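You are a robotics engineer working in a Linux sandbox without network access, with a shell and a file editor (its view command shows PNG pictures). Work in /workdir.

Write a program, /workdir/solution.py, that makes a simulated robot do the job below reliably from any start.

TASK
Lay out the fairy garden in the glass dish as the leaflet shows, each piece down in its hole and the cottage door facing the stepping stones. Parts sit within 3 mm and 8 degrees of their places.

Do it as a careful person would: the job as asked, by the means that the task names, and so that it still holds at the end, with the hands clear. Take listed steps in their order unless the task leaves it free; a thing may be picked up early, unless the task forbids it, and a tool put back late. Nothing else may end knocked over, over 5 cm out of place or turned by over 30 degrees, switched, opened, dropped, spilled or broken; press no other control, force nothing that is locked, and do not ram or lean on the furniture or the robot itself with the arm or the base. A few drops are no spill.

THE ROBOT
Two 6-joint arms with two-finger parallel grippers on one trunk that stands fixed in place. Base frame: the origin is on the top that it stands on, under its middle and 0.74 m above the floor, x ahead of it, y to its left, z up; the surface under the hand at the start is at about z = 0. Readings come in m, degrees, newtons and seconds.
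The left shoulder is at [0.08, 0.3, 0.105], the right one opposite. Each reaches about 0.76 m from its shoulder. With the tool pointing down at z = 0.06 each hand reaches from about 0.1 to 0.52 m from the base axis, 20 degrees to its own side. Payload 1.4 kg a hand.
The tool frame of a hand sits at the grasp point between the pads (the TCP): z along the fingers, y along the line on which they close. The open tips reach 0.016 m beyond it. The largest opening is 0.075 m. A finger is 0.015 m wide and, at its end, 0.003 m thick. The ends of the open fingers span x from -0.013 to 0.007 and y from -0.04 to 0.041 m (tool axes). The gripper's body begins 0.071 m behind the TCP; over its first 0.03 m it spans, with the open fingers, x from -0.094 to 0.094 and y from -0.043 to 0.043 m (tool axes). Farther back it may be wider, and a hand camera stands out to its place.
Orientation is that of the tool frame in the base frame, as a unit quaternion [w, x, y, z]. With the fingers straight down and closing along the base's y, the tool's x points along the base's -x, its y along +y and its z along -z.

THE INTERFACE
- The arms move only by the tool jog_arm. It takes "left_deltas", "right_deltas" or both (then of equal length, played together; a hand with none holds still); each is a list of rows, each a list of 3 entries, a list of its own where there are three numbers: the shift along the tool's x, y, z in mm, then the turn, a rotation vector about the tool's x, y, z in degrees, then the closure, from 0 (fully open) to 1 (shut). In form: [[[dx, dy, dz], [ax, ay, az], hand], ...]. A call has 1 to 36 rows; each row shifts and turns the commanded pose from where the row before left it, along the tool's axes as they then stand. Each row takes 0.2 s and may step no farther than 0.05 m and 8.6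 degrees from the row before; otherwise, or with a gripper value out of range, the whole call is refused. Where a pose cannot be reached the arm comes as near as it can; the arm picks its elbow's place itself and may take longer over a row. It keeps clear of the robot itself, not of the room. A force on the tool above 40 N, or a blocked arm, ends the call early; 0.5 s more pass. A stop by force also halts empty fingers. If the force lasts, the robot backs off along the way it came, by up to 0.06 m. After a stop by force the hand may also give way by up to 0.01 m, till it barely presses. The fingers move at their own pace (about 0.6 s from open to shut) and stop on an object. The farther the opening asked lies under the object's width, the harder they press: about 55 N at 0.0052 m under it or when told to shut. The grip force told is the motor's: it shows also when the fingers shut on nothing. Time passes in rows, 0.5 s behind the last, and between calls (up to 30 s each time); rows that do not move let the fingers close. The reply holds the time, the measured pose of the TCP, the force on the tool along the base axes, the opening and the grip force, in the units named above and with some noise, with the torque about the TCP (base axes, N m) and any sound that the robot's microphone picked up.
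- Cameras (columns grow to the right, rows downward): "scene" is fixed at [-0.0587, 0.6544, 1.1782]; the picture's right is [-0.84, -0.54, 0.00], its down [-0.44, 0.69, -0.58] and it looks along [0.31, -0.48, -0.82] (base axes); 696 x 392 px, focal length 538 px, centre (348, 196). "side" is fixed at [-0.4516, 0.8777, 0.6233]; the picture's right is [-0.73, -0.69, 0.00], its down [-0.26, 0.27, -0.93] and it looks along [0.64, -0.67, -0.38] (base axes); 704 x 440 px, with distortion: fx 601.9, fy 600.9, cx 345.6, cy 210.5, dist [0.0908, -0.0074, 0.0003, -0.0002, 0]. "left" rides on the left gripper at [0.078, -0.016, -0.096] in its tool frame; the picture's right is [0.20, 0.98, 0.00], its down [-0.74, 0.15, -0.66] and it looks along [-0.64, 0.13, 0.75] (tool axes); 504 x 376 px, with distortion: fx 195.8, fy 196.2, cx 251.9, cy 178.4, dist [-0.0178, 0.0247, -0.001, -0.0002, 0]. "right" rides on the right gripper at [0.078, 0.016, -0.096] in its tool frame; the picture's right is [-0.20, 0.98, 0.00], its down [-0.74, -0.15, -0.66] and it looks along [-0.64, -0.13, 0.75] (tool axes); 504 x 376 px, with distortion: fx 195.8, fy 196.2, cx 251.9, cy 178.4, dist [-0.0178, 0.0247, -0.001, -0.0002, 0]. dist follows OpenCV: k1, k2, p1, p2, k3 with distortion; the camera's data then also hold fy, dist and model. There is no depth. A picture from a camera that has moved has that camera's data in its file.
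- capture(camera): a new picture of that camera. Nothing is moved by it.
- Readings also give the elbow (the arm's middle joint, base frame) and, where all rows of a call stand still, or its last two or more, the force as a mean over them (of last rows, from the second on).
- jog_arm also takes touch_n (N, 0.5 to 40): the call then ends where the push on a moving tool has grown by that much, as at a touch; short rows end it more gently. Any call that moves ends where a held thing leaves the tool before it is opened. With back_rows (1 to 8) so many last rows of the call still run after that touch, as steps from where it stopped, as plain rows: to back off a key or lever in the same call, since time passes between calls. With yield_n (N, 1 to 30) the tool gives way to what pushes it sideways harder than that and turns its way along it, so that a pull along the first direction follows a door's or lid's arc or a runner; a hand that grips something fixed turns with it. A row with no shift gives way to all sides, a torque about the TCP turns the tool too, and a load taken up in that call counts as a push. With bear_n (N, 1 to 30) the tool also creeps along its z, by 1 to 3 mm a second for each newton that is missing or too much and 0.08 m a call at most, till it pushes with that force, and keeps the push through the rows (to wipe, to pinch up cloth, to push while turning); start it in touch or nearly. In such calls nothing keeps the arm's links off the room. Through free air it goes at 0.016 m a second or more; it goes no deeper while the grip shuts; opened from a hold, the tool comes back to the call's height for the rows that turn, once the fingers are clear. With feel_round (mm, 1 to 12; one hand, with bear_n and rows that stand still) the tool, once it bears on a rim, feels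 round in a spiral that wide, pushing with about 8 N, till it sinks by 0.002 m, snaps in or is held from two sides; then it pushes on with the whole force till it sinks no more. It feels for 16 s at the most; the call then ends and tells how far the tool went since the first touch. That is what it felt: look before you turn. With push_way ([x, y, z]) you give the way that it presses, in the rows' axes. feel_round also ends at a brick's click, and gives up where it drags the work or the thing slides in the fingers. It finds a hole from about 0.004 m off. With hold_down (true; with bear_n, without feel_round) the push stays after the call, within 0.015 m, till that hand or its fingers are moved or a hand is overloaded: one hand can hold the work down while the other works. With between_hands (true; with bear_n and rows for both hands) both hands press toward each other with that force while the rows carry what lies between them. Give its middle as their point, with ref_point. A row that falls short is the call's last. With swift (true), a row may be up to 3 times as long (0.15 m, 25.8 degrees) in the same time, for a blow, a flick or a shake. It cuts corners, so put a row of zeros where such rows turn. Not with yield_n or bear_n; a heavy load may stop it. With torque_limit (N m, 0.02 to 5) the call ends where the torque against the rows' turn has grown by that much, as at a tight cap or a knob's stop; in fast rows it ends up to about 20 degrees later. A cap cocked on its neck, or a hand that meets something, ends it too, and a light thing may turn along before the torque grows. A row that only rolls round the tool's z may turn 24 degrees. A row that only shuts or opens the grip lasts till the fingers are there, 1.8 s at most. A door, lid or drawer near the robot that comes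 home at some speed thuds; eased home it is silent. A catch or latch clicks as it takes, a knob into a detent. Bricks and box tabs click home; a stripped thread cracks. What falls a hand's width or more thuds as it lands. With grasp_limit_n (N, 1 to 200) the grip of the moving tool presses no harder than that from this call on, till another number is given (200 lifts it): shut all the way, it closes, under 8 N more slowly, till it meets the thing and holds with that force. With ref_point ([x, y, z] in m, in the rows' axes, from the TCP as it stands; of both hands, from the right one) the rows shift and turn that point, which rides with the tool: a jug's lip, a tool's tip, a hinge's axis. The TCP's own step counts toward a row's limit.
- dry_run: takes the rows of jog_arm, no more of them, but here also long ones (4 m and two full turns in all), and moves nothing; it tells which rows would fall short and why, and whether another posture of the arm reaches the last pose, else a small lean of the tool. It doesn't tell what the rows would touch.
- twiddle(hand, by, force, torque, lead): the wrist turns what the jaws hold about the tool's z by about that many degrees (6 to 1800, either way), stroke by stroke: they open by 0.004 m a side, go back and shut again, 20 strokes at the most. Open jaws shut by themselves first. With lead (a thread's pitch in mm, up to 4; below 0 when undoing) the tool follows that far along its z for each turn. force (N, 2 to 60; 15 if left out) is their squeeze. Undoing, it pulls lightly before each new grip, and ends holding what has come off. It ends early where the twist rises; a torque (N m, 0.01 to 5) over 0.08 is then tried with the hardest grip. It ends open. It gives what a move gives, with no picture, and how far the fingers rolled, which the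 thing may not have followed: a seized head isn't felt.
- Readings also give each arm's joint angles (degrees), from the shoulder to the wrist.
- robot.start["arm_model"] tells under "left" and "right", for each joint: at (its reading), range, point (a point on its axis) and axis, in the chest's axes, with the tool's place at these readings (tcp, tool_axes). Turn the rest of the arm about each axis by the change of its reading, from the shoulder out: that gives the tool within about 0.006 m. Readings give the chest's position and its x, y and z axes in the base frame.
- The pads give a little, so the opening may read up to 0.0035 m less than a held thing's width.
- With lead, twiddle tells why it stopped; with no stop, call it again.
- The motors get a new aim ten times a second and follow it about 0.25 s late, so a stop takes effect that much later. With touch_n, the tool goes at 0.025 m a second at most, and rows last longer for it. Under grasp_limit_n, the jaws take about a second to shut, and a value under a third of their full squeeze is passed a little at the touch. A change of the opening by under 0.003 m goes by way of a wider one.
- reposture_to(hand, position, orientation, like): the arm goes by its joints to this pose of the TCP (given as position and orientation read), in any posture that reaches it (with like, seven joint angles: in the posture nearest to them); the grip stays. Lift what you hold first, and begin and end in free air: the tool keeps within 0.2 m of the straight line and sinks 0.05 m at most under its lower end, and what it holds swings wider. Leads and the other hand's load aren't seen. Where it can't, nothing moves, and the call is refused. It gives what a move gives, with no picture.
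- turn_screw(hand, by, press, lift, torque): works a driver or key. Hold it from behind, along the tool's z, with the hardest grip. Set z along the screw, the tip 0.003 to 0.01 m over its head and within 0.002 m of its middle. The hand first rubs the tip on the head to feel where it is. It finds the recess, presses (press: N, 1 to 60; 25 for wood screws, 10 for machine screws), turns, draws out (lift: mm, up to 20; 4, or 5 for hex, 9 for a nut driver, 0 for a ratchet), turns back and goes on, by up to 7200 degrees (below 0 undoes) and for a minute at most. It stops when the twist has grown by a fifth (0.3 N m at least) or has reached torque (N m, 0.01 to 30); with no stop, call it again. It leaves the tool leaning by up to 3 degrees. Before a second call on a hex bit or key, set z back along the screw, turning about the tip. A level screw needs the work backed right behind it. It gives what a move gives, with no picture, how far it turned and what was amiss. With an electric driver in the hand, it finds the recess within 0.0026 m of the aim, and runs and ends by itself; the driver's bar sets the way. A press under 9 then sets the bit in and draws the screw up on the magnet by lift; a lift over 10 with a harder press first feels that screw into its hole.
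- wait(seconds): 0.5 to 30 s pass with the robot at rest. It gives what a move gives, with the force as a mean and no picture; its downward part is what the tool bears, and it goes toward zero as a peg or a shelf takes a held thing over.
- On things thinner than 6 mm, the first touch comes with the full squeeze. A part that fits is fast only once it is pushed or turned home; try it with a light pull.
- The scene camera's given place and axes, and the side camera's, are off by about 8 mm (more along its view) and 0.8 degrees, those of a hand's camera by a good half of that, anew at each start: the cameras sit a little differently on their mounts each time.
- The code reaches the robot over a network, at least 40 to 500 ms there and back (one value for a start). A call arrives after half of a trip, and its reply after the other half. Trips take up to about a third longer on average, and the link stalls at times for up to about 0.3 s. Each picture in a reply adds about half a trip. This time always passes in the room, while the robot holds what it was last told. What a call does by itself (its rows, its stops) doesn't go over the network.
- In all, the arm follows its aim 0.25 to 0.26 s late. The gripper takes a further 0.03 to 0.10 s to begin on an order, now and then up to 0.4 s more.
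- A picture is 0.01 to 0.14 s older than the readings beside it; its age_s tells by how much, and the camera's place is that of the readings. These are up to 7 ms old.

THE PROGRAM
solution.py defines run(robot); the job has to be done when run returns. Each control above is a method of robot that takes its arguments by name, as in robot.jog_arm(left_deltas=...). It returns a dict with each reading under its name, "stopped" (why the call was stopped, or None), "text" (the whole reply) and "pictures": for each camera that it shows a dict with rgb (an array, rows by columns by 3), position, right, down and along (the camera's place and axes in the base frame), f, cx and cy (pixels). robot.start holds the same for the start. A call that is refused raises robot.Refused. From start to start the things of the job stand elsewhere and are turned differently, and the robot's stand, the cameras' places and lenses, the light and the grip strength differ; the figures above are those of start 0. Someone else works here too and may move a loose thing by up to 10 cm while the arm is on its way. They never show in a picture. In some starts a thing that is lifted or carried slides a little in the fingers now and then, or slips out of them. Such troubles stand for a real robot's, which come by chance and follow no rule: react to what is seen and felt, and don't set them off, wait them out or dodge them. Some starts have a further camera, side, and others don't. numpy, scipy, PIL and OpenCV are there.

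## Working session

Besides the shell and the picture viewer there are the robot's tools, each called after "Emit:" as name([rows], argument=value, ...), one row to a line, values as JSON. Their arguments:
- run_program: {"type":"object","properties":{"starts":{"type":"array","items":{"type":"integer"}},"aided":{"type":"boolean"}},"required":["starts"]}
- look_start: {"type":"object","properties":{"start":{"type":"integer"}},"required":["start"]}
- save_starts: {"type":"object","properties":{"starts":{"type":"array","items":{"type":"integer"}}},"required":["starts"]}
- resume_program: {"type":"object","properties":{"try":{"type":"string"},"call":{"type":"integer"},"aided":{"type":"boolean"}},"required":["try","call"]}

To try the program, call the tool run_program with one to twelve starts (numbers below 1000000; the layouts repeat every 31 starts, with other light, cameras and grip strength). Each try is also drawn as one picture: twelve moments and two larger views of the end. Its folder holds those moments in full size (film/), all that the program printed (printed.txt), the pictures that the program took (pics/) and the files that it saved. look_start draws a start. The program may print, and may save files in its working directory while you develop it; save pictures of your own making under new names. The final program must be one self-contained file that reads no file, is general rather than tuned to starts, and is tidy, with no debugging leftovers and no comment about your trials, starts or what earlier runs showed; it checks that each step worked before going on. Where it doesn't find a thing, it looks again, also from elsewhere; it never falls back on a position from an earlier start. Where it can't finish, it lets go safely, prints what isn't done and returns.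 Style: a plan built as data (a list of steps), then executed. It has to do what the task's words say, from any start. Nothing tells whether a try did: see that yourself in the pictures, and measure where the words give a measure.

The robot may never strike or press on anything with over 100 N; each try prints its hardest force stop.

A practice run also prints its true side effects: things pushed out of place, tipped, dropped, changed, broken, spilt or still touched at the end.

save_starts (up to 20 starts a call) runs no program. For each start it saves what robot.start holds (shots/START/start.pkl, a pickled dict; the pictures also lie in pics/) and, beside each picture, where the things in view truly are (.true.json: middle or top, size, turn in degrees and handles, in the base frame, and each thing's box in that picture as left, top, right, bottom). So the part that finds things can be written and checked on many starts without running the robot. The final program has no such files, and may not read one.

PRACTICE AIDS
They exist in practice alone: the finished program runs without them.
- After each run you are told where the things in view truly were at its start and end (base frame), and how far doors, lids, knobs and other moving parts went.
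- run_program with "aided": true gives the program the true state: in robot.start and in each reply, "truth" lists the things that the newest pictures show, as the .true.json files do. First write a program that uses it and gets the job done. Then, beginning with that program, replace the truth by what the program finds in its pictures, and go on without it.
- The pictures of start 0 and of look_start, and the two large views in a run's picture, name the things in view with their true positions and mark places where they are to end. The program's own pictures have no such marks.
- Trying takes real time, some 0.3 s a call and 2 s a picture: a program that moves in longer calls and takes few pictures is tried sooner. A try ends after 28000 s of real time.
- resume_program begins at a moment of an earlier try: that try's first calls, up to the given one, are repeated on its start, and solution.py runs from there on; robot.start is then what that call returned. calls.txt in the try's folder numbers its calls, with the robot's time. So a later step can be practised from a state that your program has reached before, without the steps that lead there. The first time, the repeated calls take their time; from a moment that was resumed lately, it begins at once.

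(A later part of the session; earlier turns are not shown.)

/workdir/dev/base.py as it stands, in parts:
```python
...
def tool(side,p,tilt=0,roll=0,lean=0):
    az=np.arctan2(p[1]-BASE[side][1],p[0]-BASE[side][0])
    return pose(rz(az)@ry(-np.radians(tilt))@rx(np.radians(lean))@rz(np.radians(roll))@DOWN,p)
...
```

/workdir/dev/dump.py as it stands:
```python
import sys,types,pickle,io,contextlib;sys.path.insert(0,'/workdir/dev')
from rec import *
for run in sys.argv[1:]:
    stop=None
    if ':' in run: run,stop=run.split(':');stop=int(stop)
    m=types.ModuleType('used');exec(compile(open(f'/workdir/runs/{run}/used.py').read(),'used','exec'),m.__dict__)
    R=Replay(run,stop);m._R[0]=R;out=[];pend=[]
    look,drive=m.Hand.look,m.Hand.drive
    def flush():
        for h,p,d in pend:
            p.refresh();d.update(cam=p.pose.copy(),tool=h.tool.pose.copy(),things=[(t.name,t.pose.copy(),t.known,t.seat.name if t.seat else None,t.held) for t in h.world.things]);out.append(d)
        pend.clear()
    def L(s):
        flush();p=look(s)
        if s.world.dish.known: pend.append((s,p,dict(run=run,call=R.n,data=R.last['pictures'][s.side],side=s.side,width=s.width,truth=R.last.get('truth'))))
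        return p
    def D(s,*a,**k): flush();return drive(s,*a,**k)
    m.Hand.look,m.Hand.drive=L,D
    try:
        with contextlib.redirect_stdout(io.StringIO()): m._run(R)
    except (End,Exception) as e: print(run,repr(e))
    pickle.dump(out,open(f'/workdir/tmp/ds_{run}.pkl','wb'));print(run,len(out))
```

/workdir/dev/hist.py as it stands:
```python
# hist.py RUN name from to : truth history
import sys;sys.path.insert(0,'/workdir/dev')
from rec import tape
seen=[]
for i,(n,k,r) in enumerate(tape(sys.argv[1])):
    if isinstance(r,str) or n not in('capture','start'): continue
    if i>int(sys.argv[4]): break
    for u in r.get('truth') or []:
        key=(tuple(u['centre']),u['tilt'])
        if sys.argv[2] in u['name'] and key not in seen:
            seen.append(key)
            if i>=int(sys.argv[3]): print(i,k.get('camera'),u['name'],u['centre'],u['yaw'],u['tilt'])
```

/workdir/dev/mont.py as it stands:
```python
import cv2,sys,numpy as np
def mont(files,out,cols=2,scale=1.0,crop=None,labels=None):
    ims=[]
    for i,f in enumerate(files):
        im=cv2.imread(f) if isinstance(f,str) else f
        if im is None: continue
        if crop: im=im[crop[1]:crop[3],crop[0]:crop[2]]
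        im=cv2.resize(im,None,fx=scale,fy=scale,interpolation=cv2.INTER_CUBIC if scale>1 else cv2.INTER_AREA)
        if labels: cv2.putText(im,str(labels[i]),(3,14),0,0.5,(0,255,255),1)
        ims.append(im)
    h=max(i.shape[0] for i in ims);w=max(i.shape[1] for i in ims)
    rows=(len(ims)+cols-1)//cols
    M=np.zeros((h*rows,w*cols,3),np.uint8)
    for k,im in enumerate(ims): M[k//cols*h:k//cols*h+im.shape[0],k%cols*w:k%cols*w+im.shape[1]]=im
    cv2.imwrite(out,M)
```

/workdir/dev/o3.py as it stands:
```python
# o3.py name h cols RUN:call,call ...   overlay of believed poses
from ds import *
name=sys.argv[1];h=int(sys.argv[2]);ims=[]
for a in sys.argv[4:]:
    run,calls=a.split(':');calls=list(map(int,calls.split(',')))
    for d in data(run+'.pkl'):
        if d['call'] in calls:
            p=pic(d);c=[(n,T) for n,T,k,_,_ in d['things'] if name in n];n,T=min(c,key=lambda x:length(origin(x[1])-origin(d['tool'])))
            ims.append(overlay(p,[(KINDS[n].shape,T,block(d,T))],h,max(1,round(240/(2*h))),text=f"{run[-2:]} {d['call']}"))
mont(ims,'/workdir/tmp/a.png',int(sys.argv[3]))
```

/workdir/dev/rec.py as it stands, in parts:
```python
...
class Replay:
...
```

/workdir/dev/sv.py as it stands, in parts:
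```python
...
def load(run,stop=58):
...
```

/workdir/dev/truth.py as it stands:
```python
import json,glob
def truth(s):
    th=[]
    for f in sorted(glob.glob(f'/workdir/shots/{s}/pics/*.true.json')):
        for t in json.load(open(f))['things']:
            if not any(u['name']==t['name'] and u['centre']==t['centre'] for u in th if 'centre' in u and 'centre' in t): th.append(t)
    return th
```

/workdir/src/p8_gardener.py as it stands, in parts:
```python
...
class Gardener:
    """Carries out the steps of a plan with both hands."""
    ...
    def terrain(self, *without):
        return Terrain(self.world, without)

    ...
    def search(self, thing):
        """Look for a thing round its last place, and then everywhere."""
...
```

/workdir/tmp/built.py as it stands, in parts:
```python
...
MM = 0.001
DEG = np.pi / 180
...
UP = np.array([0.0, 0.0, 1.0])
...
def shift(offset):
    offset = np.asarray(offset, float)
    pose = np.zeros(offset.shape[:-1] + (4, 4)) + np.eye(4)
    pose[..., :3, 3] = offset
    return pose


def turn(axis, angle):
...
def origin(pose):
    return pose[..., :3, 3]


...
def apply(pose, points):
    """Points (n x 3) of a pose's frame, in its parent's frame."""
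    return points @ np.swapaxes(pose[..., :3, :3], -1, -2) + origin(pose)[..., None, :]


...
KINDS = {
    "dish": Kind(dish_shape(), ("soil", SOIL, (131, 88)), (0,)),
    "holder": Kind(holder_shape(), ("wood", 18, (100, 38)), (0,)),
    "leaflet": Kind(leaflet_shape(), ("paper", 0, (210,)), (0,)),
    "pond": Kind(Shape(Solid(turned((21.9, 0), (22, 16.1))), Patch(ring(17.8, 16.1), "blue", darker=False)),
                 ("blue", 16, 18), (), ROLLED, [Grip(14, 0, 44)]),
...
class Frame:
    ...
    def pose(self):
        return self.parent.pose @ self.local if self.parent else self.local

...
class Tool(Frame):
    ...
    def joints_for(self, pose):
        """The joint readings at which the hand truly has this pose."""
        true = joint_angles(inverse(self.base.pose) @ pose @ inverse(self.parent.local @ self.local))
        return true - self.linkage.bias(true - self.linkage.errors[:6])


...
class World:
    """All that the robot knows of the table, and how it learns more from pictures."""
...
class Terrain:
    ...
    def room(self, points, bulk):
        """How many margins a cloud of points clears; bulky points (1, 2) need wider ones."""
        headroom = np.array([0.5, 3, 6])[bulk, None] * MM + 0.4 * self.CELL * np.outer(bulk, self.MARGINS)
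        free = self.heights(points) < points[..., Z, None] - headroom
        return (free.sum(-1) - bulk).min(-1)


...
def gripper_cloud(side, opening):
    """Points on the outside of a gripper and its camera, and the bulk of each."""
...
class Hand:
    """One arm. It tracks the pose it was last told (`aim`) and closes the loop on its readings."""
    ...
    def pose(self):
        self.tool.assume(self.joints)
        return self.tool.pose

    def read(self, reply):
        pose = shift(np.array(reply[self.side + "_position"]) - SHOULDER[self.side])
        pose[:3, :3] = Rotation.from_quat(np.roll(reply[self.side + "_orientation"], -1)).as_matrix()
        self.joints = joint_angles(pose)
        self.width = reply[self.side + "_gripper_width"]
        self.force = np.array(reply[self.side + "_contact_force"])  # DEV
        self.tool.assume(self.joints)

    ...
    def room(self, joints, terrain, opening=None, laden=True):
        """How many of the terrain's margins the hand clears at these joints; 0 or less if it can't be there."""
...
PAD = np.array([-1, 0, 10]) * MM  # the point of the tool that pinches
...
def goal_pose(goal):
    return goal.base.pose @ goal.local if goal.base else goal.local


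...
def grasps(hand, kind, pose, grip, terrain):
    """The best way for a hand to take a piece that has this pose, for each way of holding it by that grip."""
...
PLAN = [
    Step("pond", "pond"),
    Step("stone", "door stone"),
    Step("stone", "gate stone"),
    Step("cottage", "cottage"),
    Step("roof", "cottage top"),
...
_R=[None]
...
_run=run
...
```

```bash
cd /workdir/dev; python hist.py 021_start13 chimney 0 1300 | head; grep "find chimney" ../runs/021_start13/out.txt | cut -c1-200 | head -12; python hist.py 021_start14 chimney 0 1300 | head -20; ./lg 021_start14 285 340 "DRY|hover"
```

```text
28 left chimney pot [-0.013, 0.07, 0.01] -28.0 0
58 find chimney []
58 find chimney [(0.41, 2.06, 256, -645, 6, 92), (0.29, 1.63, 220, -639, 7, 82), (0.28, 1.63, 352, -716, 7, 96)]
298 find chimney []
298 find chimney []
356 find chimney [(0.33, 2.36, 256, -643, 6, 92), (0.27, 1.58, 362, -714, 7, 91), (0.27, 1.5, 353, -755, 7, 93)]
372 find chimney []
372 find chimney []
430 find chimney [(0.35, 2.22, 224, -638, 7, 89), (0.31, 2.59, 257, -646, 6, 88), (0.28, 1.58, 357, -720, 7, 100), (0.27, 1.54, 341, -768, 7, 98)]
446 find chimney []
446 find chimney []
504 find chimney [(0.31, 2.39, 256, -646, 6, 89), (0.27, 1.45, 351, -762, 7, 96), (0.25, 1.34, 352, -719, 7, 98)]
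560 find chimney []
0 None chimney pot [0.236, -0.047, 0.01] -116.0 0
220 left chimney pot [0.355, 0.199, 0.155] -86.0 2
222 left chimney pot [0.352, 0.201, 0.134] -86.0 5
230 left chimney pot [0.35, 0.2, 0.135] -86.0 5
237 left chimney pot [0.35, 0.2, 0.135] -87.0 6
244 left chimney pot [0.35, 0.2, 0.136] -87.0 6
257 left chimney pot [0.348, 0.199, 0.136] -87.0 6
272 left chimney pot [0.349, 0.199, 0.137] -87.0 7
283 left chimney pot [0.351, 0.201, 0.137] -87.0 7
293 left chimney pot [0.348, 0.203, 0.137] -87.0 10
306 left chimney pot [0.346, 0.201, 0.138] -87.0 10
315 left chimney pot [0.327, 0.207, 0.06] -45.0 0
286 landed 9 0.9 of 8.1 [0.2 0.7 -0.2 -2.9 0 -6.7] [1.5 -0.2 10.0] | err [6.3 -1.1 -4.4] tilt 5/11 foot 0.116
290 landed 10 1.1 of 8.1 [0.2 0.6 -0.2 -1.5 -1.0 -6.3] [1.0 -0.3 10.4] | err [6.9 -1.1 -4.8] tilt 5/11 foot 0.116
293 watch [44.7 63.6] [0.2 -0.1 0 -0.2 0 0.2] | err [5.2 -1.6 -4.9] tilt 4/10 foot 0.126
298 landed 11 0.8 of 8.4 [0.3 0.6 -0.1 -0.8 -1.2 -6.6] [1.1 -0.4 9.9] | err [6.3 -0.8 -4.8] tilt 5/10 foot 0.116
303 landed 12 0.8 of 8.4 [0.1 0.5 0.1 1.1 -1.8 -6.4] [1.6 0.2 9.6] | err [6.3 -1.2 -5.0] tilt 5/10 foot 0.116
306 watch [40.2 63.3] [0.1 -0.3 0 -0.1 0 0.1] | err [5.4 -1.4 -4.2] tilt 5/10 foot 0.127
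311 landed 13 12.3 of 8.5 [0 0.1 0 3.1 -0.6 5.2] [0.5 -0.4 11.3] | err [6.4 -1.4 -4.7] tilt 4/10 foot 0.104
315 verify 06 True [0 0 0 0 0 0] | err [27.5 -8.0 55.5] tilt 4/0 foot 05
318 verify 05 True [0 0 0 0 0 0] | err [27.5 -8.0 55.5] tilt 4/0 foot 05
Looking for the chimney.
336 stands chimney 07 [0 0 0]
336 find chimney [(0.61, 3.44, 323, 208, 50, 3)]
336 searched chimney True | err [-4.2 0.8 0.6] tilt 4/0 foot 05
Setback: no hand can take the chimney where it lies.
Looking for the chimney.
```

```bash
cd /workdir/dev; ./lg 021_start14 170 250 "DRY|hover"; python - <<'E'
from truth import truth
import collections
want=collections.Counter({'toy pond':1,'stepping stone':2,'toy cottage':1,'cottage roof':1,'chimney pot':1,'button fern':2,'moss plug':1,'picket fence':2,'planting dish':1,'red toadstool':2,'yellow toadstool':1})
for s in range(40):
    tr=[t for t in truth(s) if t['name'] in want];m=want-collections.Counter(t['name'] for t in tr)
    n=[(t['name'],t['centre'][:2]) for t in tr if t['centre'][0]<.1]
    if m or n and s<31: print(s,dict(m),n)
E
```

```text
173 verify 0.54 True [0.6 0.1 0 0.4 0.3 -0.3] | err [0 0.5 -0.1] tilt 1/0 foot 042
176 verify 0.79 True [0.4 0 0 0.4 0 -0.2] | err [-0.2 0.6 -0.1] tilt 0/0 foot 042
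176 ROUTE roof left cost 0 tilt 0 width 52 cottage top [-75.9 14.8 110.5 52.8 1.7 28.6]
179 sight roof 0.63 [0 0 0 0 -0.1 0] | err [-4.7 0 -0.5] tilt 0/0 foot 0
182 sight roof 0.54 [0 0 -0.1 -0.1 -0.1 0] | err [-4.8 -0.1 -0.5] tilt 0/0 foot 0
185 down 0 [-0.3 -0.2 -0.2 0.4 -0.4 -0.7] | err [-4.8 -0.1 -0.5] tilt 0/0 foot 0
187 held 50.90 [0 -0.3 0 0.1 0 0.8] | err [-4.4 -0.8 -0.5] tilt 0/0 foot 0
191 watch [55.5 60.0] [-0.6 -0.3 -0.1 0.5 0.3 -0.1] | err [1.1 0 -0.4] tilt 1/1 foot 0.115
193 watch [63.1 57.4] [-0.2 0.7 -0.1 0.3 0 0.1] | err [1.1 -0.9 -1.1] tilt 0/0 foot 09
199 landed 0 8.7 of 9.0 [0.1 0.3 0.1 -0.6 -0.3 -0.3] [4.1 -0.3 10.0] | err [1.5 0.5 -1.3] tilt 0/1 foot 076
203 verify 0.62 True [1.3 0.3 0.1 -0.2 0.5 0.5] | err [-0.1 0.2 -0.9] tilt 1/0 foot 076
206 verify 0.59 True [1.1 0.1 0.1 -0.2 0.1 0.9] | err [-0.4 0.3 -0.4] tilt 1/0 foot 076
206 ROUTE chimney left cost 1.5 tilt 5 width 14 roof peg [-63.9 33.1 84.2 55.6 1.5 -1.5]
209 sight chimney 0.81 [0 0 0 0 0.1 -0.0] | err [-3.3 -0.8 -0.1] tilt 0/0 foot 0
211 sight chimney 0.81 [0 0 0 0 0 -0.0] | err [-3.3 -0.8 -0.1] tilt 0/0 foot 0
214 down 0 [0.1 0.3 -0.2 0.8 0.5 0] | err [-3.3 -0.8 -0.1] tilt 0/0 foot 0
216 held 12.50 [0 0.2 0 -0.7 0 -0.5] | err [-3.1 0.2 -0.2] tilt 0/1 foot 0
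220 watch [49.6 59.2] [0.6 2.3 0 -0.7 0.1 0.8] | err [0.8 0.3 -1.0] tilt 1/2 foot 0.145
222 watch [44.2 64.4] [0.5 0.7 0 -0.5 0 0.8] | err [2.3 -0.5 -2.5] tilt 0/5 foot 0.123
227 landed 0 2.4 of 6.6 [0.1 0.8 0.1 -0.4 0.3 -8.6] [1.3 -0.2 9.2] | err [2.8 -0.3 -2.3] tilt 2/6 foot 0.117
230 watch [43.7 64.1] [0.4 0.4 0 -0.4 0 0.7] | err [3.1 0.2 -3.3] tilt 1/5 foot 0.124
234 landed 1 1.3 of 7.2 [0.1 0.7 0.1 -0.6 0.7 -8.5] [1.1 -0.6 8.6] | err [3.0 -1.6 -2.6] tilt 2/7 foot 0.117
237 watch [42.8 62.5] [0.3 0.3 0 -0.4 0 0.6] | err [2.7 -1.1 -3.1] tilt 1/6 foot 0.124
241 landed 2 0.9 of 7.6 [0.3 0.8 0.2 -0.4 0.7 -7.7] [1.7 -0.8 10.2] | err [4.9 -1.6 -3.5] tilt 2/7 foot 0.116
244 watch [45.5 63.0] [0.2 0.1 0 -0.3 0.1 0.4] | err [3.9 -0.9 -3.6] tilt 1/6 foot 0.125
247 landed 3 1.2 of 8.0 [0.1 0.9 0.1 -1.3 0.7 -7.5] [-0.5 1.0 8.3] | err [4.8 -1.6 -3.8] tilt 2/7 foot 0.116
0 {'button fern': 1} []
2 {} [('cottage roof', [0.079, -0.091])]
5 {} [('cottage roof', [0.033, -0.12])]
8 {} [('moss plug', [0.055, 0.134])]
13 {'chimney pot': 1} [('cottage roof', [0.089, -0.141])]
17 {} [('toy pond', [0.072, 0.169])]
18 {} [('stepping stone', [0.096, -0.062])]
19 {} [('cottage roof', [0.081, -0.072])]
21 {} [('stepping stone', [0.082, 0.071]), ('red toadstool', [0.072, -0.083])]
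23 {} [('moss plug', [0.058, 0.617])]
24 {} [('toy pond', [0.091, 0.582])]
26 {} [('red toadstool', [0.05, -0.086])]
28 {} [('chimney pot', [0.054, -0.094])]
39 {'stepping stone': 1} [('moss plug', [0.055, 0.134])]
```

```bash
cd /workdir/dev; (python dump.py 021_start14:330 & python dump.py 021_start17 & python dump.py 021_start18:900; wait) ; cat ds.py; python o3.py chimney 30 5 021_start14:220,222,230,244,293
```

```text
021_start14 End('stop')
021_start14 49
021_start18 End('stop')
021_start18 120
021_start17 140
from core import *
from sv import TN
class Cam:
    def __init__(s,p): s.pose=p
def pic(d):
    p=Picture(d['data'],Cam(d['cam']));p.blockers=[(fingers_shape(round(d['width']/MM)),d['tool'])];p.joints=0;return p
def data(*runs):
    for f in sorted(glob.glob('/workdir/tmp/ds_*.pkl')):
        if not runs or any(r in f for r in runs): yield from pickle.load(open(f,'rb'))
def seated(d,name):
    "true poses of seated pieces, tied to the believed dish"
    D=d['things'][0][1];td=[u for u in d['truth'] if u['name']=='planting dish']
    for n,T,k,seat,held in d['things']:
        if name in n and seat in HOLES and td:
            c=[u for u in d['truth'] if u['name']==TN.get(n,n)]
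            if not c: continue
            u=min(c,key=lambda u:length(origin(T)[:2]-u['centre'][:2]))
            if u['tilt'] or abs(u['foot_top_z'][0]-(SOIL-HOLES[seat][2])*MM)>.0006 or length(origin(T)[:2]-u['centre'][:2])>.02: continue
            P=T.copy();P[:3,:3]=D[:3,:3];P[:3,3]=origin(D)+(np.array(u['centre'])-td[0]['centre'])*(1,1,0)+u['foot_top_z'][0]*UP
            yield n,P,T
def block(d,T): return [(KINDS[n].shape,P) for n,P,k,_,_ in d['things'] if k and P is not T]
```

View /workdir/tmp/a.png

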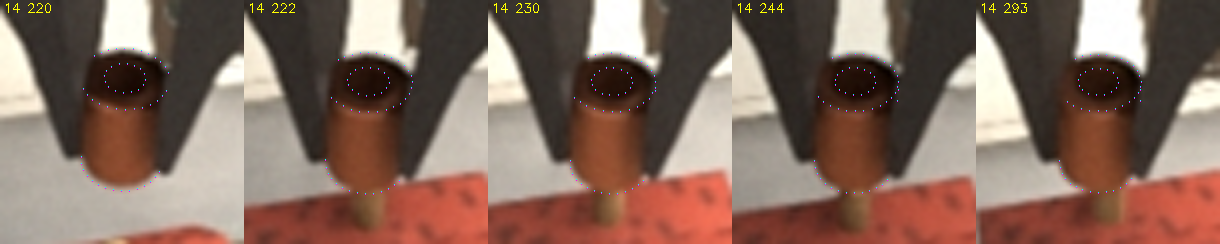

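```bash
cd /workdir/dev; cat > wt.py <<'E'
import sys,glob,re,numpy as np,collections
np.set_printoptions(precision=1,suppress=True,linewidth=170)
V=lambda s:[np.array(x.replace('nan','0').split(),float) for x in re.findall(r'\[([^\]]*)\]',s)]
R=collections.defaultdict(list)
for f in sorted(sum((glob.glob(f'/workdir/runs/{r}*/out.txt') for r in sys.argv[2:]),[])):
    name=None
    for l in open(f):
        if 'ROUTE' in l: name=re.search(r'ROUTE (.*) (left|right) cost',l)[1];W=[];first=True;side=l.split('cost')[0].split()[-1];call=l.split()[0]
        elif ' watch ' in l and name: W.append(V(l)[1])
        elif 'landed' in l and name and first:
            first=False;v=V(l)
            if len(v)>2: R[name].append((f.split('/')[-2],call,np.sum(W,0),v[2],l.split('tilt')[1].split()[0],l.split()[3:6]))
for n,r in R.items():
    S=np.array([x[2] for x in r]);E=np.array([x[3] for x in r])
    print(n,len(r),'shift med',np.median(S,0),'sd',S.std(0),'| err xy med/90/max',np.percentile(np.hypot(*E[:,:2].T),[50,90,100]),'z',np.median(E[:,2]))
    for x in r:
        if sys.argv[1] in n or np.hypot(*x[2][[3,5]])>3: print('    ',*x[:5],*x[5])
E
python wt.py chimney 018 020 021
```

```text
pond 26 shift med [ 0.1 -0.8  0.  -0.5  0.3  0.1] sd [0.5 3.4 0.  0.7 0.2 0.4] | err xy med/90/max [1.2 2.6 3.2] z -1.45
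stone 50 shift med [-0.3 -2.1  0.  -0.9  0.3  0.1] sd [0.3 1.7 0.  0.7 0.3 0.4] | err xy med/90/max [1.4 2.6 6.1] z -1.3
     018_start2 73 [ 0.1 -2.2  0.  -3.2 -0.4 -0.3] [ 0.8 -0.2 -1.3] 0/2 5.8 of 6.0
cottage 34 shift med [ 0.2 -0.4  0.  -0.8 -0.2 -0.2] sd [0.3 0.6 0.3 0.6 0.3 0.4] | err xy med/90/max [1.7 3.1 6. ] z -1.1
roof 29 shift med [-0.2  0.5 -0.3 -0.1  0.  -0.4] sd [0.6 0.9 0.2 0.9 0.3 1.9] | err xy med/90/max [1.3 3.2 7.1] z -0.6
     021_start18 246 [ 0.3  2.6 -0.5  3.3 -0.4  9.5] [-0.5 -1.8 -0.7] 0/1 8.3 of 9.0
chimney 20 shift med [ 0.  -0.7  0.  -1.2 -0.2  0.2] sd [0.6 1.8 0.  0.6 0.3 0.5] | err xy med/90/max [1.4 2.6 2.8] z -1.25
     018_start19 236 [ 0.2 -1.5  0.  -1.2  0.2  0.2] [ 0.2 -1.1 -1. ] 2/2 12.5 of 6.0
     018_start22 251 [ 1.3  1.1  0.  -1.5  0.2  0.5] [ 0.3  0.6 -1.2] 0/2 12.3 of 4.7
     018_start26 271 [-0.5  3.1  0.   0.2 -0.3  0.4] [ 0.2  1.1 -0.2] 2/5 11.1 of 5.0
     018_start3 212 [ 0.  -0.7  0.  -0.1 -0.5  0.6] [ 0.8  0.8 -1.4] 1/0 12.2 of 5.2
     018_start30 186 [ 0.2 -0.8  0.  -1.5 -0.4  0. ] [ 2.1  1.1 -1. ] 1/0 -0.2 of 4.4
     018_start4 768 [ 0.3 -0.7  0.  -1.6  0.   0.1] [-0.5 -0.8 -1.5] 1/1 12.7 of 6.0
     020_start1 282 [-0.2  0.   0.  -1.3  0.2 -0.1] [-0.   0.1 -0.7] 2/2 11.8 of 5.9
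     020_start10 256 [-0.1 -1.6  0.  -0.3 -0.5  0.2] [ 2.   1.6 -1.3] 1/1 0.8 of 6.9
     020_start2 750 [-0.5  0.   0.  -1.5 -0.2  0.2] [ 1.8 -0.3 -1.5] 2/2 12.6 of 5.1
     020_start26 269 [-0.2  3.8  0.   0.  -0.3  0.4] [ 0.5  1.4 -1. ] 2/6 12.6 of 4.8
     020_start6 227 [ 0.7  0.1  0.  -1.2  0.2  0.9] [ 1.4 -2.3 -1.8] 2/2 13.1 of 8.2
     020_start8 247 [ 0.  -1.8  0.  -0.9 -0.3  0.3] [ 1.2 -0.2 -1.4] 2/1 12.5 of 4.9
     020_start9 251 [-0.2 -1.5  0.  -0.3 -0.2  0.3] [ 1.4  2.  -1.6] 2/2 1.1 of 6.3
     021_start11 251 [ 0.  -1.2  0.  -1.3  0.2 -0.8] [-0.5 -0.9 -1.1] 2/2 12.8 of 5.8
     021_start12 217 [-0.5  4.   0.  -1.4 -0.3  0.2] [ 2.5  0.2 -1.2] 2/6 11.0 of 3.8
     021_start14 206 [ 1.1  3.   0.  -1.2  0.1  1.6] [ 2.8 -0.3 -2.3] 2/6 2.4 of 6.6
     021_start17 255 [-0.3 -1.3  0.  -0.5 -0.5 -1. ] [ 1.7 -1.2  0.6] 0/2 -0.8 of 0.0
     021_start17 283 [ 1.5  0.5  0.  -1.6  0.3 -0.1] [ 0.9 -0.8 -1.9] 1/2 12.6 of 5.4
     021_start18 292 [-0.4 -0.8  0.  -1.3  0.   0. ] [-1.7  0.9 -1.1] 1/1 12.5 of 5.8
     021_start20 236 [ 0.  -1.   0.  -0.5 -0.4  0.3] [ 1.   0.6 -1.5] 1/1 1.1 of 6.5
yellow toadstool 27 shift med [-0.1 -1.5  0.  -0.7  0.  -0.8] sd [0.5 1.3 0.  0.7 0.4 0.7] | err xy med/90/max [1.1 2.  5.4] z -0.5
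red toadstool 49 shift med [ 0.1 -1.2  0.  -0.8 -0.1 -0.4] sd [0.6 1.1 0.  0.6 0.5 0.5] | err xy med/90/max [1.1 2.4 7.4] z -1.1
fern 50 shift med [ 0.1  0.   0.  -0.2  0.3  0. ] sd [0.6 3.1 0.  1.8 0.6 1.2] | err xy med/90/max [1.6 3.1 6.8] z -1.95
     018_start19 470 [ 3.  17.2  0.   7.1 -0.5  6.5] [ 4.2 -5.4 -7.4] 1/17 18.4 of 16.0
     018_start19 629 [ 0.   8.1  0.  -5.   0.3  1.7] [ 1.7  1.9 -2.9] 0/0 18.0 of 16.0
     018_start3 382 [ 1.2  7.7  0.  -4.1 -1.5  0.9] [ 0.3 -2.5 -1.8] 0/0 16.9 of 16.0
     018_start30 394 [-0.7  8.9  0.  -6.   1.   1. ] [ 1.8 -3.6 -2.3] 0/0 1.3 of 16.0
     020_start8 403 [ 1.2  2.9  0.   3.2 -1.1 -3.7] [ 0.6 -0.5  1.6] 0/3 -1.5 of 12.7
moss 23 shift med [-0.1 -0.8  0.  -0.5  0.2 -0.4] sd [0.4 1.2 0.  1.4 0.2 0.4] | err xy med/90/max [1.7 2.6 3.7] z -0.2
     018_start19 504 [ 0.3  2.7  0.   5.1  0.6 -1.2] [-1.1 -3.5  0.5] 0/3 0.5 of 10.0
fence 49 shift med [-0.4  0.1  0.   0.   0.  -0.8] sd [0.5 1.5 0.3 1.2 0.3 1.4] | err xy med/90/max [1.4 2.1 2.9] z 0.3
     018_start22 454 [-0.8  3.7 -0.4  0.1  0.3 -4.6] [-0.2  0.3  0.1] 0/4 8.6 of 9.0
     018_start26 481 [ 0.7 -0.6  0.  -3.2 -0.4 -1. ] [-1.1 -1.   0.7] 0/0 9.9 of 10.0
     020_start26 500 [-0.3 -6.4 -1.1  3.4  0.4  7. ] [-2.9 -0.3 -8.1] 0/6 6.7 of 9.0
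     021_start11 476 [-0.7  4.4 -0.9  4.1  0.2  1.2] [ 1.7 -1.2 -0.4] 1/4 0.1 of 10.0
     021_start17 714 [ 0.3 -0.2  0.1  2.  -0.5 -2.6] [ 1.7 -1.   1.8] 1/0 -2.1 of 10.0
```

```bash
cd /workdir/dev; ls; cat build.py
```

```text
__pycache__
ba.py
ba2.py
ba3.py
base.py
build.py
cal.py
cal2.py
ck.py
core.py
cov.py
cov2.py
cu.py
devtail.py
dims.py
door.py
ds.py
dump.py
e1.py
e2.py
e3.py
e4.py
ed.py
edge.py
feas.py
fing.py
fr.py
fr2.py
geo.py
hist.py
k0.py
kc.py
kc2.py
kc3.py
kin.py
lay.py
lg
ln.py
mont.py
mv.py
o1.py
o2.py
o3.py
pb.py
pb2.py
pb3.py
pb4.py
pb5.py
pr.py
pr2.py
pr3.py
q1.py
q2.py
q3.py
q4.py
q5.py
q6.py
rec.py
sc.py
sm.py
sv.py
t1.py
t2.py
top.py
truth.py
vis.py
wt.py
import glob,sys
s='\n\n'.join(open(f).read() for f in sorted(glob.glob('/workdir/src/p*.py')))
dev=s+'\n\n'+open('/workdir/dev/devtail.py').read()
open('/workdir/tmp/built.py','w').write(dev)
if 'only' not in sys.argv: open('/workdir/solution.py','w').write(''.join(l for l in s.splitlines(True) if '# DEV' not in l) if 'final' in sys.argv else dev)
```

```bash
cd /workdir/dev; cat > at.py <<'E'
# state of a run at a call, in the classes of the present code
from core import *
import core,types,io,contextlib,os
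from rec import *
def at(run,stop):
    f=f'/workdir/tmp/at_{run}_{stop}.pkl'
    if not os.path.exists(f):
        m=sys.modules['used']=types.ModuleType('used');exec(compile(open(f'/workdir/runs/{run}/used.py').read(),'used','exec'),m.__dict__)
        R=Replay(run,stop);m._R[0]=R;got=[];init=m.Gardener.__init__
        m.Gardener.__init__=lambda s,*a:(got.append(s),init(s,*a))[1]
        try:
            with contextlib.redirect_stdout(io.StringIO()): m._run(R)
        except End: pass
        G=got[0];G.robot=None
        for h in G.hands: h.robot=None
        pickle.dump(G,open(f,'wb'))
    sys.modules['used']=core;G=pickle.load(open(f,'rb'));W0=World([s.piece for s in PLAN])
    for t,t0 in zip(G.world.things,W0.things): t.kind=KINDS[t.name];t.__dict__={**t0.__dict__,**t.__dict__}
    G.world.__dict__={**W0.__dict__,**G.world.__dict__}
    return G
def named(G,n): return [p for p in G.world.things if n in p.name]
def show(r): return f"{r.hand.side} cost {r.cost:.1f} w{r.width/MM:.0f} {r.goal.name or (origin(goal_pose(r.goal))*1000).round()} {(r.hand.tool.joints_for(r.pose)/DEG).round()} slant {np.arcsin(r.pose[2,1])/DEG:.0f}" if r.hand else 'none'
if __name__=='__main__':
    G=at(sys.argv[1],int(sys.argv[2]))
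    for t in G.world.things: print(t.name,t.known,t.home,(t.centre*1000).round(),round(t.tilt/DEG))
E
(python at.py 021_start14 336 > /tmp/o1 & python at.py 021_start18 640 >/tmp/o2 & python at.py 021_start17 143 >/tmp/o3 & python at.py 021_start5 227 > /tmp/o4; wait); cat > e5.py <<'E'
from at import *
G=at('021_start14',336);p=named(G,'chimney')[0];p.known=True;T=G.terrain(p);print(p.centre,p.tilt/DEG)
for h in G.hands:
  for g in p.kind.grips: print(h.side,g,[(round(x.cost),round(np.arccos(-x.pose[2,2])/DEG)) for x in grasps(h,p.kind,p.pose,g,T)])
h=G.hands[0]
for pit in (0,-10,-20,-30,-40,10,20,30):
  P=shift(p.centre+4*MM*UP)@turn(Y,np.pi+pit*DEG)@shift(-PAD);j=h.tool.joints_for(P[None]);pts,b=gripper_cloud('left',31);c=apply(P,pts)
  r=np.array([T.room(c[k:k+1],b[k:k+1]) for k in range(len(c))]);print(pit,(j[0]/DEG).round(),r.min(),(pts[r<=0]*1000).round()[:4].tolist(),(c[r<=0]*1000).round()[:4].tolist())
E
python e5.py; grep -n "FINGER = " -A4 ../src/p*.py
```

```text
[0.32 0.21 0.06] 4.179559888273075
left Grip(height=14, angle=0, width=14, cost=0, pitches=(-140, 140), slant=0) []
left Grip(height=15, angle=0, width=14, cost=9, pitches=(-140, 140), slant=15) []
left Grip(height=15, angle=0, width=14, cost=9, pitches=(-140, 140), slant=-15) []
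right Grip(height=14, angle=0, width=14, cost=0, pitches=(-140, 140), slant=0) []
right Grip(height=15, angle=0, width=14, cost=9, pitches=(-140, 140), slant=15) []
right Grip(height=15, angle=0, width=14, cost=9, pitches=(-140, 140), slant=-15) []
0 [-17.  11. 104.  63.   2. -15.] -1 [[-8.0, 16.0, 0.0], [-10.0, 16.0, -4.0], [-12.0, 17.0, -8.0], [-14.0, 17.0, -14.0]] [[330.0, 224.0, 75.0], [332.0, 224.0, 79.0], [334.0, 224.0, 83.0], [336.0, 225.0, 89.0]]
-10 [-19.   2. 113.  53.  -2. -17.] -1 [[-10.0, 16.0, -4.0], [-12.0, 17.0, -8.0], [-14.0, 17.0, -14.0], [-8.0, 15.0, 16.0]] [[329.0, 224.0, 80.0], [330.0, 224.0, 84.0], [332.0, 225.0, 91.0], [330.0, 223.0, 60.0]]
-20 [-21.  -7. 122.  44.  -5. -18.] -1 [[-8.0, 15.0, 16.0], [-11.0, 16.0, 12.0], [-15.0, 16.0, 8.0], [-18.0, 16.0, 4.0]] [[331.0, 223.0, 61.0], [333.0, 223.0, 66.0], [335.0, 224.0, 71.0], [337.0, 224.0, 76.0]]
-30 [-24. -15. 132.  34. -10. -19.] -1 [[-8.0, 15.0, 16.0], [-11.0, 16.0, 12.0], [-15.0, 16.0, 8.0], [-18.0, 16.0, 4.0]] [[331.0, 223.0, 63.0], [333.0, 223.0, 68.0], [334.0, 224.0, 73.0], [335.0, 224.0, 78.0]]
-40 [-27. -23. 141.  24. -15. -20.] 0 [[-8.0, 15.0, 16.0], [-11.0, 16.0, 12.0], [-15.0, 16.0, 8.0], [-18.0, 16.0, 4.0]] [[332.0, 223.0, 64.0], [332.0, 223.0, 70.0], [332.0, 224.0, 75.0], [332.0, 224.0, 80.0]]
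10 [-15.  20.  95.  73.   4. -14.] -1 [[-6.0, 16.0, 4.0], [-8.0, 16.0, 0.0], [-10.0, 16.0, -4.0], [-12.0, 17.0, -8.0]] [[329.0, 224.0, 70.0], [332.0, 224.0, 73.0], [334.0, 224.0, 77.0], [337.0, 224.0, 80.0]]
20 [-14.  29.  86.  82.   6. -12.] -1 [[-6.0, 16.0, 4.0], [-8.0, 16.0, 0.0], [-10.0, 16.0, -4.0], [-12.0, 17.0, -8.0]] [[330.0, 224.0, 68.0], [333.0, 224.0, 72.0], [336.0, 224.0, 75.0], [339.0, 224.0, 78.0]]
30 [-13.  39.  77.  92.   8. -10.] -1 [[-6.0, 16.0, 4.0], [-8.0, 16.0, 0.0], [-10.0, 16.0, -4.0], [-12.0, 17.0, -8.0]] [[330.0, 224.0, 67.0], [334.0, 224.0, 70.0], [338.0, 224.0, 72.0], [341.0, 224.0, 75.0]]
../src/p2_shapes.py:149:FINGER = np.array([(16, 5.5, -7.5, -0.2, 2.7), (-10.5, 5.4, -31.1, 1.2, 7.5),
../src/p2_shapes.py-150-                   (-42, 5.5, -59.1, 2.8, 20.5), (-66, 5.5, -80, 4, 25)])
../src/p2_shapes.py-151-
../src/p2_shapes.py-152-
../src/p2_shapes.py-153-@lru_cache
```

```bash
cd /workdir/dev; grep -n "ROUTE fence" ../runs/021_start18/out.txt | cut -c1-150; ./lg 021_start18 490 700 "DRY" 150 | head -90
```

```text
223:534 ROUTE fence right cost 0.9 tilt 10 width 52 left fence [-35.9   6.9 114.9  56.2   9.0  62.7]
274:709 ROUTE fence right cost 1.6 tilt 10 width 52 left fence [-19.8   1.6 124.5  55.2  10.5 -99.7]
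381:1109 ROUTE fence left cost 5.7 tilt 5 width 52 left fence [ 60.7 -22.5 144.5  59.3   3.3 -27.7]
388:1132 ROUTE fence right cost 10.9 tilt 0 width 4 left fence [-30.4  15.0 105.8  63.1   0.3 -20.7]
392:1135 ROUTE fence right cost 11.5 tilt 0 width 4 left fence [-31.3  17.1 102.9  63.9  -0.0 -21.0]
396:1145 ROUTE fence right cost 13.0 tilt 0 width 52 left fence [-41.4  13.6 107.7  62.0   0.5  59.4]
401:1155 ROUTE fence right cost 0.9 tilt 5 width 52 right fence [-43.5  13.2 107.4  59.5   4.5  55.7]
406:1165 ROUTE fence right cost 4.2 tilt 0 width 52 right fence [ -33.1    5.5  117.5   60.6    1.0 -113.6]
494 hover 6 [2.7 0 -3.3] [0.2 -0.6 -0.1]
498 landed 0 17.2 of 16.0 [-0.2 -0.3 0.2 0.8 0.6 1.2] [3.0 -0.6 7.9] | err [-0.3 -1.4 -2.1] tilt 0/1 foot 034
502 verify 0.56 True [0.3 0.6 0 0 -0.4 0.1] | err [0.7 -1.1 -0.8] tilt 1/0 foot 034
505 verify 0.57 True [0.2 0.3 0.1 -0.1 -0.4 0.4] | err [0.8 -0.8 -0.5] tilt 0/0 foot 034
505 ROUTE moss left cost 1.8 tilt 10 width 36 moss [-15.4 -3.3 129.4 40.4 1.3 -2.1]
510 sight moss 0.68 [0 0 0 0.1 -0.2 0] | err [4.0 -4.0 0] tilt 0/0 foot 0
511 hover 0 [-0.1 0.9 -0.4] [0.2 0 0.1]
512 sight moss 0.65 [0 0 0 0.1 0 0] | err [4.1 -4.0 0.1] tilt 0/0 foot 0
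513 hover 0 [0.1 0 -1.0] [0.2 0 -0.3]
515 down 0 [0.2 -0.1 -0.3 -0.4 0.1 -0.2] | err [4.1 -4.0 0.1] tilt 0/0 foot 0
517 held 34.40 [0 -0.1 0 0.4 0 0.3] | err [4.0 -2.5 0.1] tilt 0/0 foot 0
521 watch [51.3 74.1] [-0.4 0.4 0 -0.3 0.4 -0.3] | err [0.7 -1.6 -0.0] tilt 1/1 foot 084
522 hover 0 [-0.2 -0.8 -2.3] [0 0.2 0.1]
523 watch [44.7 73.0] [-0.2 0.1 0 0 0 -0.1] | err [0.1 -1.9 -0.4] tilt 0/1 foot 059
524 hover 0 [-0.6 -0.4 -0.9] [0.1 0.1 -0.0]
527 landed 0 10.7 of 10.0 [0.1 -0.2 0.1 0.9 0.3 0.7] [2.1 -1.1 9.5] | err [-0.2 -0.9 -1.6] tilt 0/1 foot 04
531 verify 0.45 True [0 0.2 0 -0.1 -0.2 -0.1] | err [0.5 -0.6 -0.0] tilt 0/0 foot 04
534 verify 0.48 True [0.3 0.2 0.1 -0.3 -0.2 0.1] | err [0.3 -0.4 0.2] tilt 0/0 foot 04
534 ROUTE fence right cost 0.9 tilt 10 width 52 left fence [-35.9 6.9 114.9 56.2 9.0 62.7]
539 sight fence 0.53 [-0.1 0 0 -0.2 -0.1 0.1] | err [6.3 -6.8 -0.4] tilt 0/0 foot 011
540 hover 0 [0.7 0 -4.2] [-0.1 -0.4 0.1]
541 sight fence 0.54 [-0.1 0 -0.1 -0.1 0 0] | err [6.2 -6.8 -0.4] tilt 1/0 foot 011
542 hover 0 [1.1 0.1 -5.5] [-0.3 -0.5 0.1]
545 down 0 [-0.4 -0.6 0 1.1 0.6 0.9] | err [6.2 -6.8 -0.4] tilt 1/0 foot 011
547 held 50.80 [0 -0.6 0 0.7 0 3.8] | err [5.1 -6.5 -0.3] tilt 1/0 foot 012
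551 watch [57.7 87.9] [-1.3 0.7 0 -1.1 0.5 -1.0] | err [-0.7 -0.1 0.9] tilt 1/2 foot 098
553 hover 1 [2.4 1.0 -4.7] [0.1 -0.2 0]
554 watch [57.6 64.7] [-0.2 0.1 0 0.1 0.1 -0.1] | err [-0.2 -0.5 0.7] tilt 0/0 foot 06
561 hover 6 [1.2 2.5 -5.9] [0.7 -0.2 0.1]
563 landed 0 0.3 of 10.0 [0.4 -0.4 0.2 1.5 2.6 -9.7] [1.1 4.0 12.3] | err [-0.9 -0.4 0.3] tilt 1/0 foot 05
565 hover 0 [1.5 2.5 -5.0] [0.4 -0.5 -0.2]
566 watch [57.7 70.7] [-0.1 0 0 0.1 0 -0.1] | err [0 -0.7 1.2] tilt 0/1 foot 061
573 hover 6 [2.4 1.7 -6.6] [0.4 -0.5 -0.1]
575 landed 1 -0.1 of 10.0 [0.2 -0.3 -0.1 2.1 1.8 -10.0] [1.8 1.1 10.0] | err [-0.6 -0.6 -0.4] tilt 0/0 foot 05
578 hover 1 [1.9 2.1 -6.1] [0.4 -0.2 -0.2]
579 watch [57.5 71.6] [0 0 0 0 0 -0.1] | err [0.8 -0.6 1.2] tilt 0/1 foot 061
586 hover 6 [1.6 2.9 -5.2] [0.5 -0.5 0.2]
588 landed 2 0.1 of 10.0 [0.5 -0.5 0.2 1.5 3.1 -9.8] [0.1 3.3 11.5] | err [-0.8 -0.8 0.5] tilt 1/1 foot 049
593 hover 3 [2.6 2.2 -5.4] [0.4 -0.4 0.1]
594 watch [57.1 74.8] [0 0 0 0 0 -0.1] | err [0.1 -0.4 1.1] tilt 1/1 foot 06
601 hover 6 [2.6 2.1 -6.8] [0.7 -0.3 -0.0]
603 landed 3 0 of 10.0 [0.4 -0.1 0 0.6 2.8 -9.9] [2.7 2.0 10.5] | err [-2.0 -0.6 0.6] tilt 0/1 foot 049
611 hover 6 [2.8 3.2 -5.4] [0.6 -0.5 -0.2]
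613 landed 4 -0.6 of 10.0 [0 -0.3 -0.2 3.0 0.5 -10.5] [-0.2 1.5 9.4] | err [-1.4 -0.4 0.2] tilt 0/1 foot 05
620 hover 5 [1.2 3.1 -7.6] [0.5 -0.3 0.1]
621 watch [56.6 77.9] [0 0 -0.1 0.1 0 -0.1] | err [0.2 -0.3 1.4] tilt 1/1 foot 062
628 hover 6 [3.2 3.4 -7.0] [0.6 -0.6 -0.0]
630 landed 5 -0.7 of 10.0 [0.5 -0.6 -0.2 4.0 5.2 -10.6] [1.7 1.1 11.4] | err [-1.3 0.1 0.3] tilt 1/1 foot 05
638 hover 6 [2.7 3.8 -5.4] [0.6 -0.5 -0.3]
640 landed 6 -0.7 of 10.0 [0.5 -0.5 -0.4 4.7 3.7 -10.6] [1.7 1.1 9.8] | err [-1.1 -0.4 0.3] tilt 1/1 foot 05
648 hover 6 [2.9 3.0 -6.0] [0.7 -0.4 0.1]
649 watch [57.4 75.2] [0 0 -0.1 0.1 0 -0.1] | err [-0.2 0 1.4] tilt 1/1 foot 061
656 hover 6 [3.5 3.5 -4.7] [0.6 -0.3 0.2]
658 landed 7 -0.1 of 10.0 [0.3 0 0.4 1.6 5.0 -10.1] [1.0 2.0 11.3] | err [-1.1 -0.8 0.7] tilt 0/1 foot 049
666 hover 6 [3.2 4.6 -3.3] [0.8 -0.3 -0.2]
Setback: the right hand does not get to its place.
669 watch [55.8 85.9] [0.1 -0.1 -0.1 0 0 -0.0] | err [-0.7 -0.9 1.8] tilt 1/2 foot 083
676 hover 6 [2.0 3.8 -4.8] [0.6 -0.4 -0.0]
677 watch [56.9 68.9] [0 0.1 0 0 0 -0.0] | err [-0.6 -0.1 0.9] tilt 1/1 foot 06
684 hover 6 [2.4 4.1 -3.7] [0.7 -0.5 -0.0]
686 landed 0 0.1 of 10.0 [0.5 -0.2 0.1 1.8 3.4 -9.8] [0.7 2.6 10.6] | err [-1.2 -0.2 0.5] tilt 1/1 foot 049
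694 hover 6 [3.3 4.3 -2.0] [0.9 -0.5 -0.1]
Setback: the right hand does not get to its place.
697 watch [48.5 88.0] [0.1 -0.5 -0.1 0 0 -0.1] | err [-0.5 0.9 1.7] tilt 1/0 foot 063
699 hover 1 [1.5 1.1 -5.2] [-0.2 -0.5 0.2]
700 watch [49.5 79.7] [0.1 -0.1 0 0 0 -0.0] | err [-0.3 0.4 1.3] tilt 1/1 foot 03
```

```bash
cd /workdir/dev; cat > ld.py <<'E'
# leads after swoops
import sys,types,io,contextlib,pickle,numpy as np
from rec import *
np.set_printoptions(precision=2,suppress=True,linewidth=170)
for run in sys.argv[1:]:
    m=types.ModuleType('used');exec(compile(open(f'/workdir/runs/{run}/used.py').read(),'used','exec'),m.__dict__)
    R=Replay(run,900);m._R[0]=R;out=[];sw=m.Hand.swoop
    def S(s,pose,point):
        l=s.lead;sw(s,pose,point);out.append((R.n,s.side,s.load and s.load.name,s.joints/m.DEG,(s.aim-s.joints)/m.DEG,l/m.DEG))
    m.Hand.swoop=S
    try:
        with contextlib.redirect_stdout(io.StringIO()): m._run(R)
    except End: pass
    pickle.dump(out,open(f'/workdir/tmp/ld_{run}.pkl','wb'))
E
for s in 18 17 12 20; do python ld.py 021_start$s & done; wait; python - <<'E'
import pickle,numpy as np
np.set_printoptions(precision=2,suppress=True,linewidth=170)
for s in (18,17,12,20):
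    o=pickle.load(open(f'/workdir/tmp/ld_021_start{s}.pkl','rb'))
    for side in('left','right'):
        L=np.array([x[4] for x in o if x[1]==side]);print(s,side,len(L),np.median(L,0),L.min(0),L.max(0))
o=pickle.load(open(f'/workdir/tmp/ld_021_start18.pkl','rb'))
for x in o:
    if 470<x[0]<575 and x[1]=='right': print(x[0],x[2],x[3].round(),x[4],x[5])
E
```

```text
18 left 27 [-0.26  0.67  0.43 -0.54 -0.55 -0.31] [-0.5  -0.75 -0.72 -0.95 -0.93 -0.73] [-0.08  1.08  1.04  0.14 -0.19  0.01]
18 right 307 [ 0.28  1.32  2.16 -2.89 -0.49  0.06] [-0.6  -0.46 -0.17 -3.83 -1.04 -0.74] [ 1.32  2.24  3.47 -0.19 -0.01  1.14]
17 left 62 [-0.44  0.65  0.19 -0.56 -0.49 -0.53] [-1.08 -0.01 -0.65 -1.16 -0.98 -1.28] [-0.12  1.35  1.08  0.02 -0.12 -0.14]
17 right 221 [-0.23  0.03  1.55 -1.27 -0.46 -0.51] [-0.97 -1.18  0.08 -2.44 -0.92 -1.01] [ 0.3   0.88  3.57 -0.3  -0.02  0.14]
12 left 18 [-0.35  0.11  0.59 -0.61 -0.39 -0.33] [-0.46 -0.44  0.22 -0.99 -0.55 -0.55] [-0.24  0.94  0.79 -0.29 -0.2  -0.15]
12 right 58 [-0.32  0.73  0.33 -0.69 -0.47 -0.51] [-0.65 -0.05 -0.73 -1.18 -0.74 -0.9 ] [ 0.02  1.49  0.83  0.19 -0.23  0.07]
20 left 32 [-0.3   0.49  0.67 -0.65 -0.58 -0.26] [-0.56  0.03 -0.43 -1.47 -0.95 -0.58] [ 0.31  1.49  1.82 -0.1  -0.31  0.36]
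20 right 77 [-0.14  0.89 -0.01 -0.24 -0.47 -0.27] [-0.52 -0.21 -0.71 -0.93 -0.73 -0.74] [ 0.59  1.52  0.65  0.15 -0.19  0.5 ]
480 fern [  9.  19.  91.  76. -10.  72.] [ 0.29  1.14  2.18 -2.63 -0.66  0.11] [-0.1   0.29  1.25 -1.38 -0.59 -0.23]
488 fern [  9.  19.  92.  76. -10.  71.] [ 0.09  1.18  2.03 -2.82 -0.79 -0.05] [ 0.09  0.71  1.25 -1.38 -0.63 -0.06]
489 fern [  9.  20.  92.  76. -10.  71.] [-0.14  1.12  2.23 -2.93 -0.97 -0.09] [ 0.09  0.95  1.25 -1.38 -0.71 -0.05]
490 fern [  9.  20.  92.  76. -10.  71.] [ 0.06  0.97  2.18 -2.94 -0.73 -0.06] [-0.02  1.04  1.25 -1.38 -0.84 -0.07]
491 fern [  9.  20.  92.  76. -11.  71.] [ 0.3   1.04  2.06 -2.9  -0.45  0.15] [ 0.02  1.    1.25 -1.38 -0.78 -0.07]
492 fern [  9.  20.  92.  76. -10.  72.] [ 0.29  1.17  2.05 -2.74 -0.74 -0.05] [ 0.16  1.02  1.25 -1.38 -0.62  0.04]
493 fern [  9.  20.  92.  76. -11.  71.] [ 0.26  1.03  2.17 -2.79 -0.41  0.21] [ 0.22  1.09  1.25 -1.38 -0.68 -0.  ]
494 fern [  9.  20.  92.  76. -10.  71.] [ 0.14  1.05  1.95 -2.72 -0.59  0.06] [ 0.24  1.06  1.25 -1.38 -0.54  0.1 ]
540 None [-36.   6. 110.  62.   9.  63.] [ 0.11  0.95  2.32 -2.79 -0.68 -0.06] [ 0.19  1.06  1.25 -1.38 -0.57  0.08]
542 None [-36.   6. 113.  60.   9.  63.] [ 0.23  0.92  2.61 -3.24 -0.63  0.05] [ 0.15  1.    1.25 -1.38 -0.63  0.01]
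552 fence [55. 13. 96. 70.  8. 58.] [-0.05  1.56  1.52 -2.55 -0.76 -0.15] [ 0.19  0.96  1.25 -1.38 -0.63  0.03]
553 fence [55. 13. 95. 70.  7. 58.] [-0.1   1.41  1.91 -2.62 -0.64 -0.27] [ 0.07  1.09  1.25 -1.38 -0.69 -0.06]
555 fence [55. 13. 95. 71.  8. 58.] [-0.06  1.27  2.2  -3.03 -0.56 -0.27] [-0.02  1.16  1.25 -1.38 -0.67 -0.17]
556 fence [54. 13. 95. 70.  7. 58.] [ 0.    1.32  1.91 -2.8  -0.41 -0.36] [-0.04  1.19  1.25 -1.38 -0.61 -0.22]
557 fence [55. 13. 95. 71.  8. 58.] [-0.1   1.25  2.31 -3.17 -0.63 -0.32] [-0.02  1.2   1.25 -1.38 -0.51 -0.29]
558 fence [54. 13. 95. 70.  8. 58.] [ 0.04  1.25  1.91 -2.79 -0.59 -0.15] [-0.06  1.21  1.25 -1.38 -0.57 -0.3 ]
559 fence [55. 13. 95. 71.  8. 58.] [-0.09  1.16  2.32 -3.05 -0.54 -0.37] [-0.01  1.22  1.25 -1.38 -0.58 -0.23]
560 fence [55. 14. 95. 71.  8. 58.] [-0.06  1.01  2.46 -3.3  -0.54 -0.16] [-0.05  1.19  1.25 -1.38 -0.56 -0.3 ]
561 fence [55. 13. 95. 71.  8. 58.] [-0.11  1.07  2.64 -3.44 -0.82 -0.35] [-0.05  1.1   1.25 -1.38 -0.55 -0.23]
565 fence [54. 13. 95. 71.  7. 58.] [ 0.07  1.17  2.27 -3.05 -0.48  0.04] [-0.08  1.09  1.25 -1.38 -0.69 -0.29]
567 fence [55. 13. 95. 71.  8. 58.] [-0.03  1.44  2.07 -3.03 -0.79  0.09] [-0.01  1.13  1.25 -1.38 -0.58 -0.12]
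568 fence [55. 13. 95. 71.  8. 58.] [-0.1   1.45  2.05 -3.12 -0.7  -0.1 ] [-0.02  1.17  1.25 -1.38 -0.69 -0.02]
569 fence [54. 13. 95. 70.  8. 59.] [-0.04  1.44  2.09 -2.89 -0.84 -0.25] [-0.06  1.2   1.25 -1.38 -0.7  -0.06]
570 fence [54. 14. 95. 71.  8. 58.] [-0.01  1.25  2.6  -3.52 -0.84 -0.24] [-0.05  1.21  1.25 -1.38 -0.77 -0.15]
571 fence [54. 14. 95. 71.  7. 58.] [ 0.04  0.78  2.56 -3.17 -0.59 -0.15] [-0.03  1.21  1.25 -1.38 -0.81 -0.2 ]
572 fence [55. 13. 95. 71.  8. 59.] [-0.05  1.11  2.34 -3.17 -0.81 -0.34] [ 0.    1.    1.25 -1.38 -0.7  -0.17]
573 fence [55. 13. 95. 71.  8. 58.] [-0.08  1.14  2.63 -3.44 -0.61 -0.2 ] [-0.02  1.05  1.25 -1.38 -0.75 -0.25]
```

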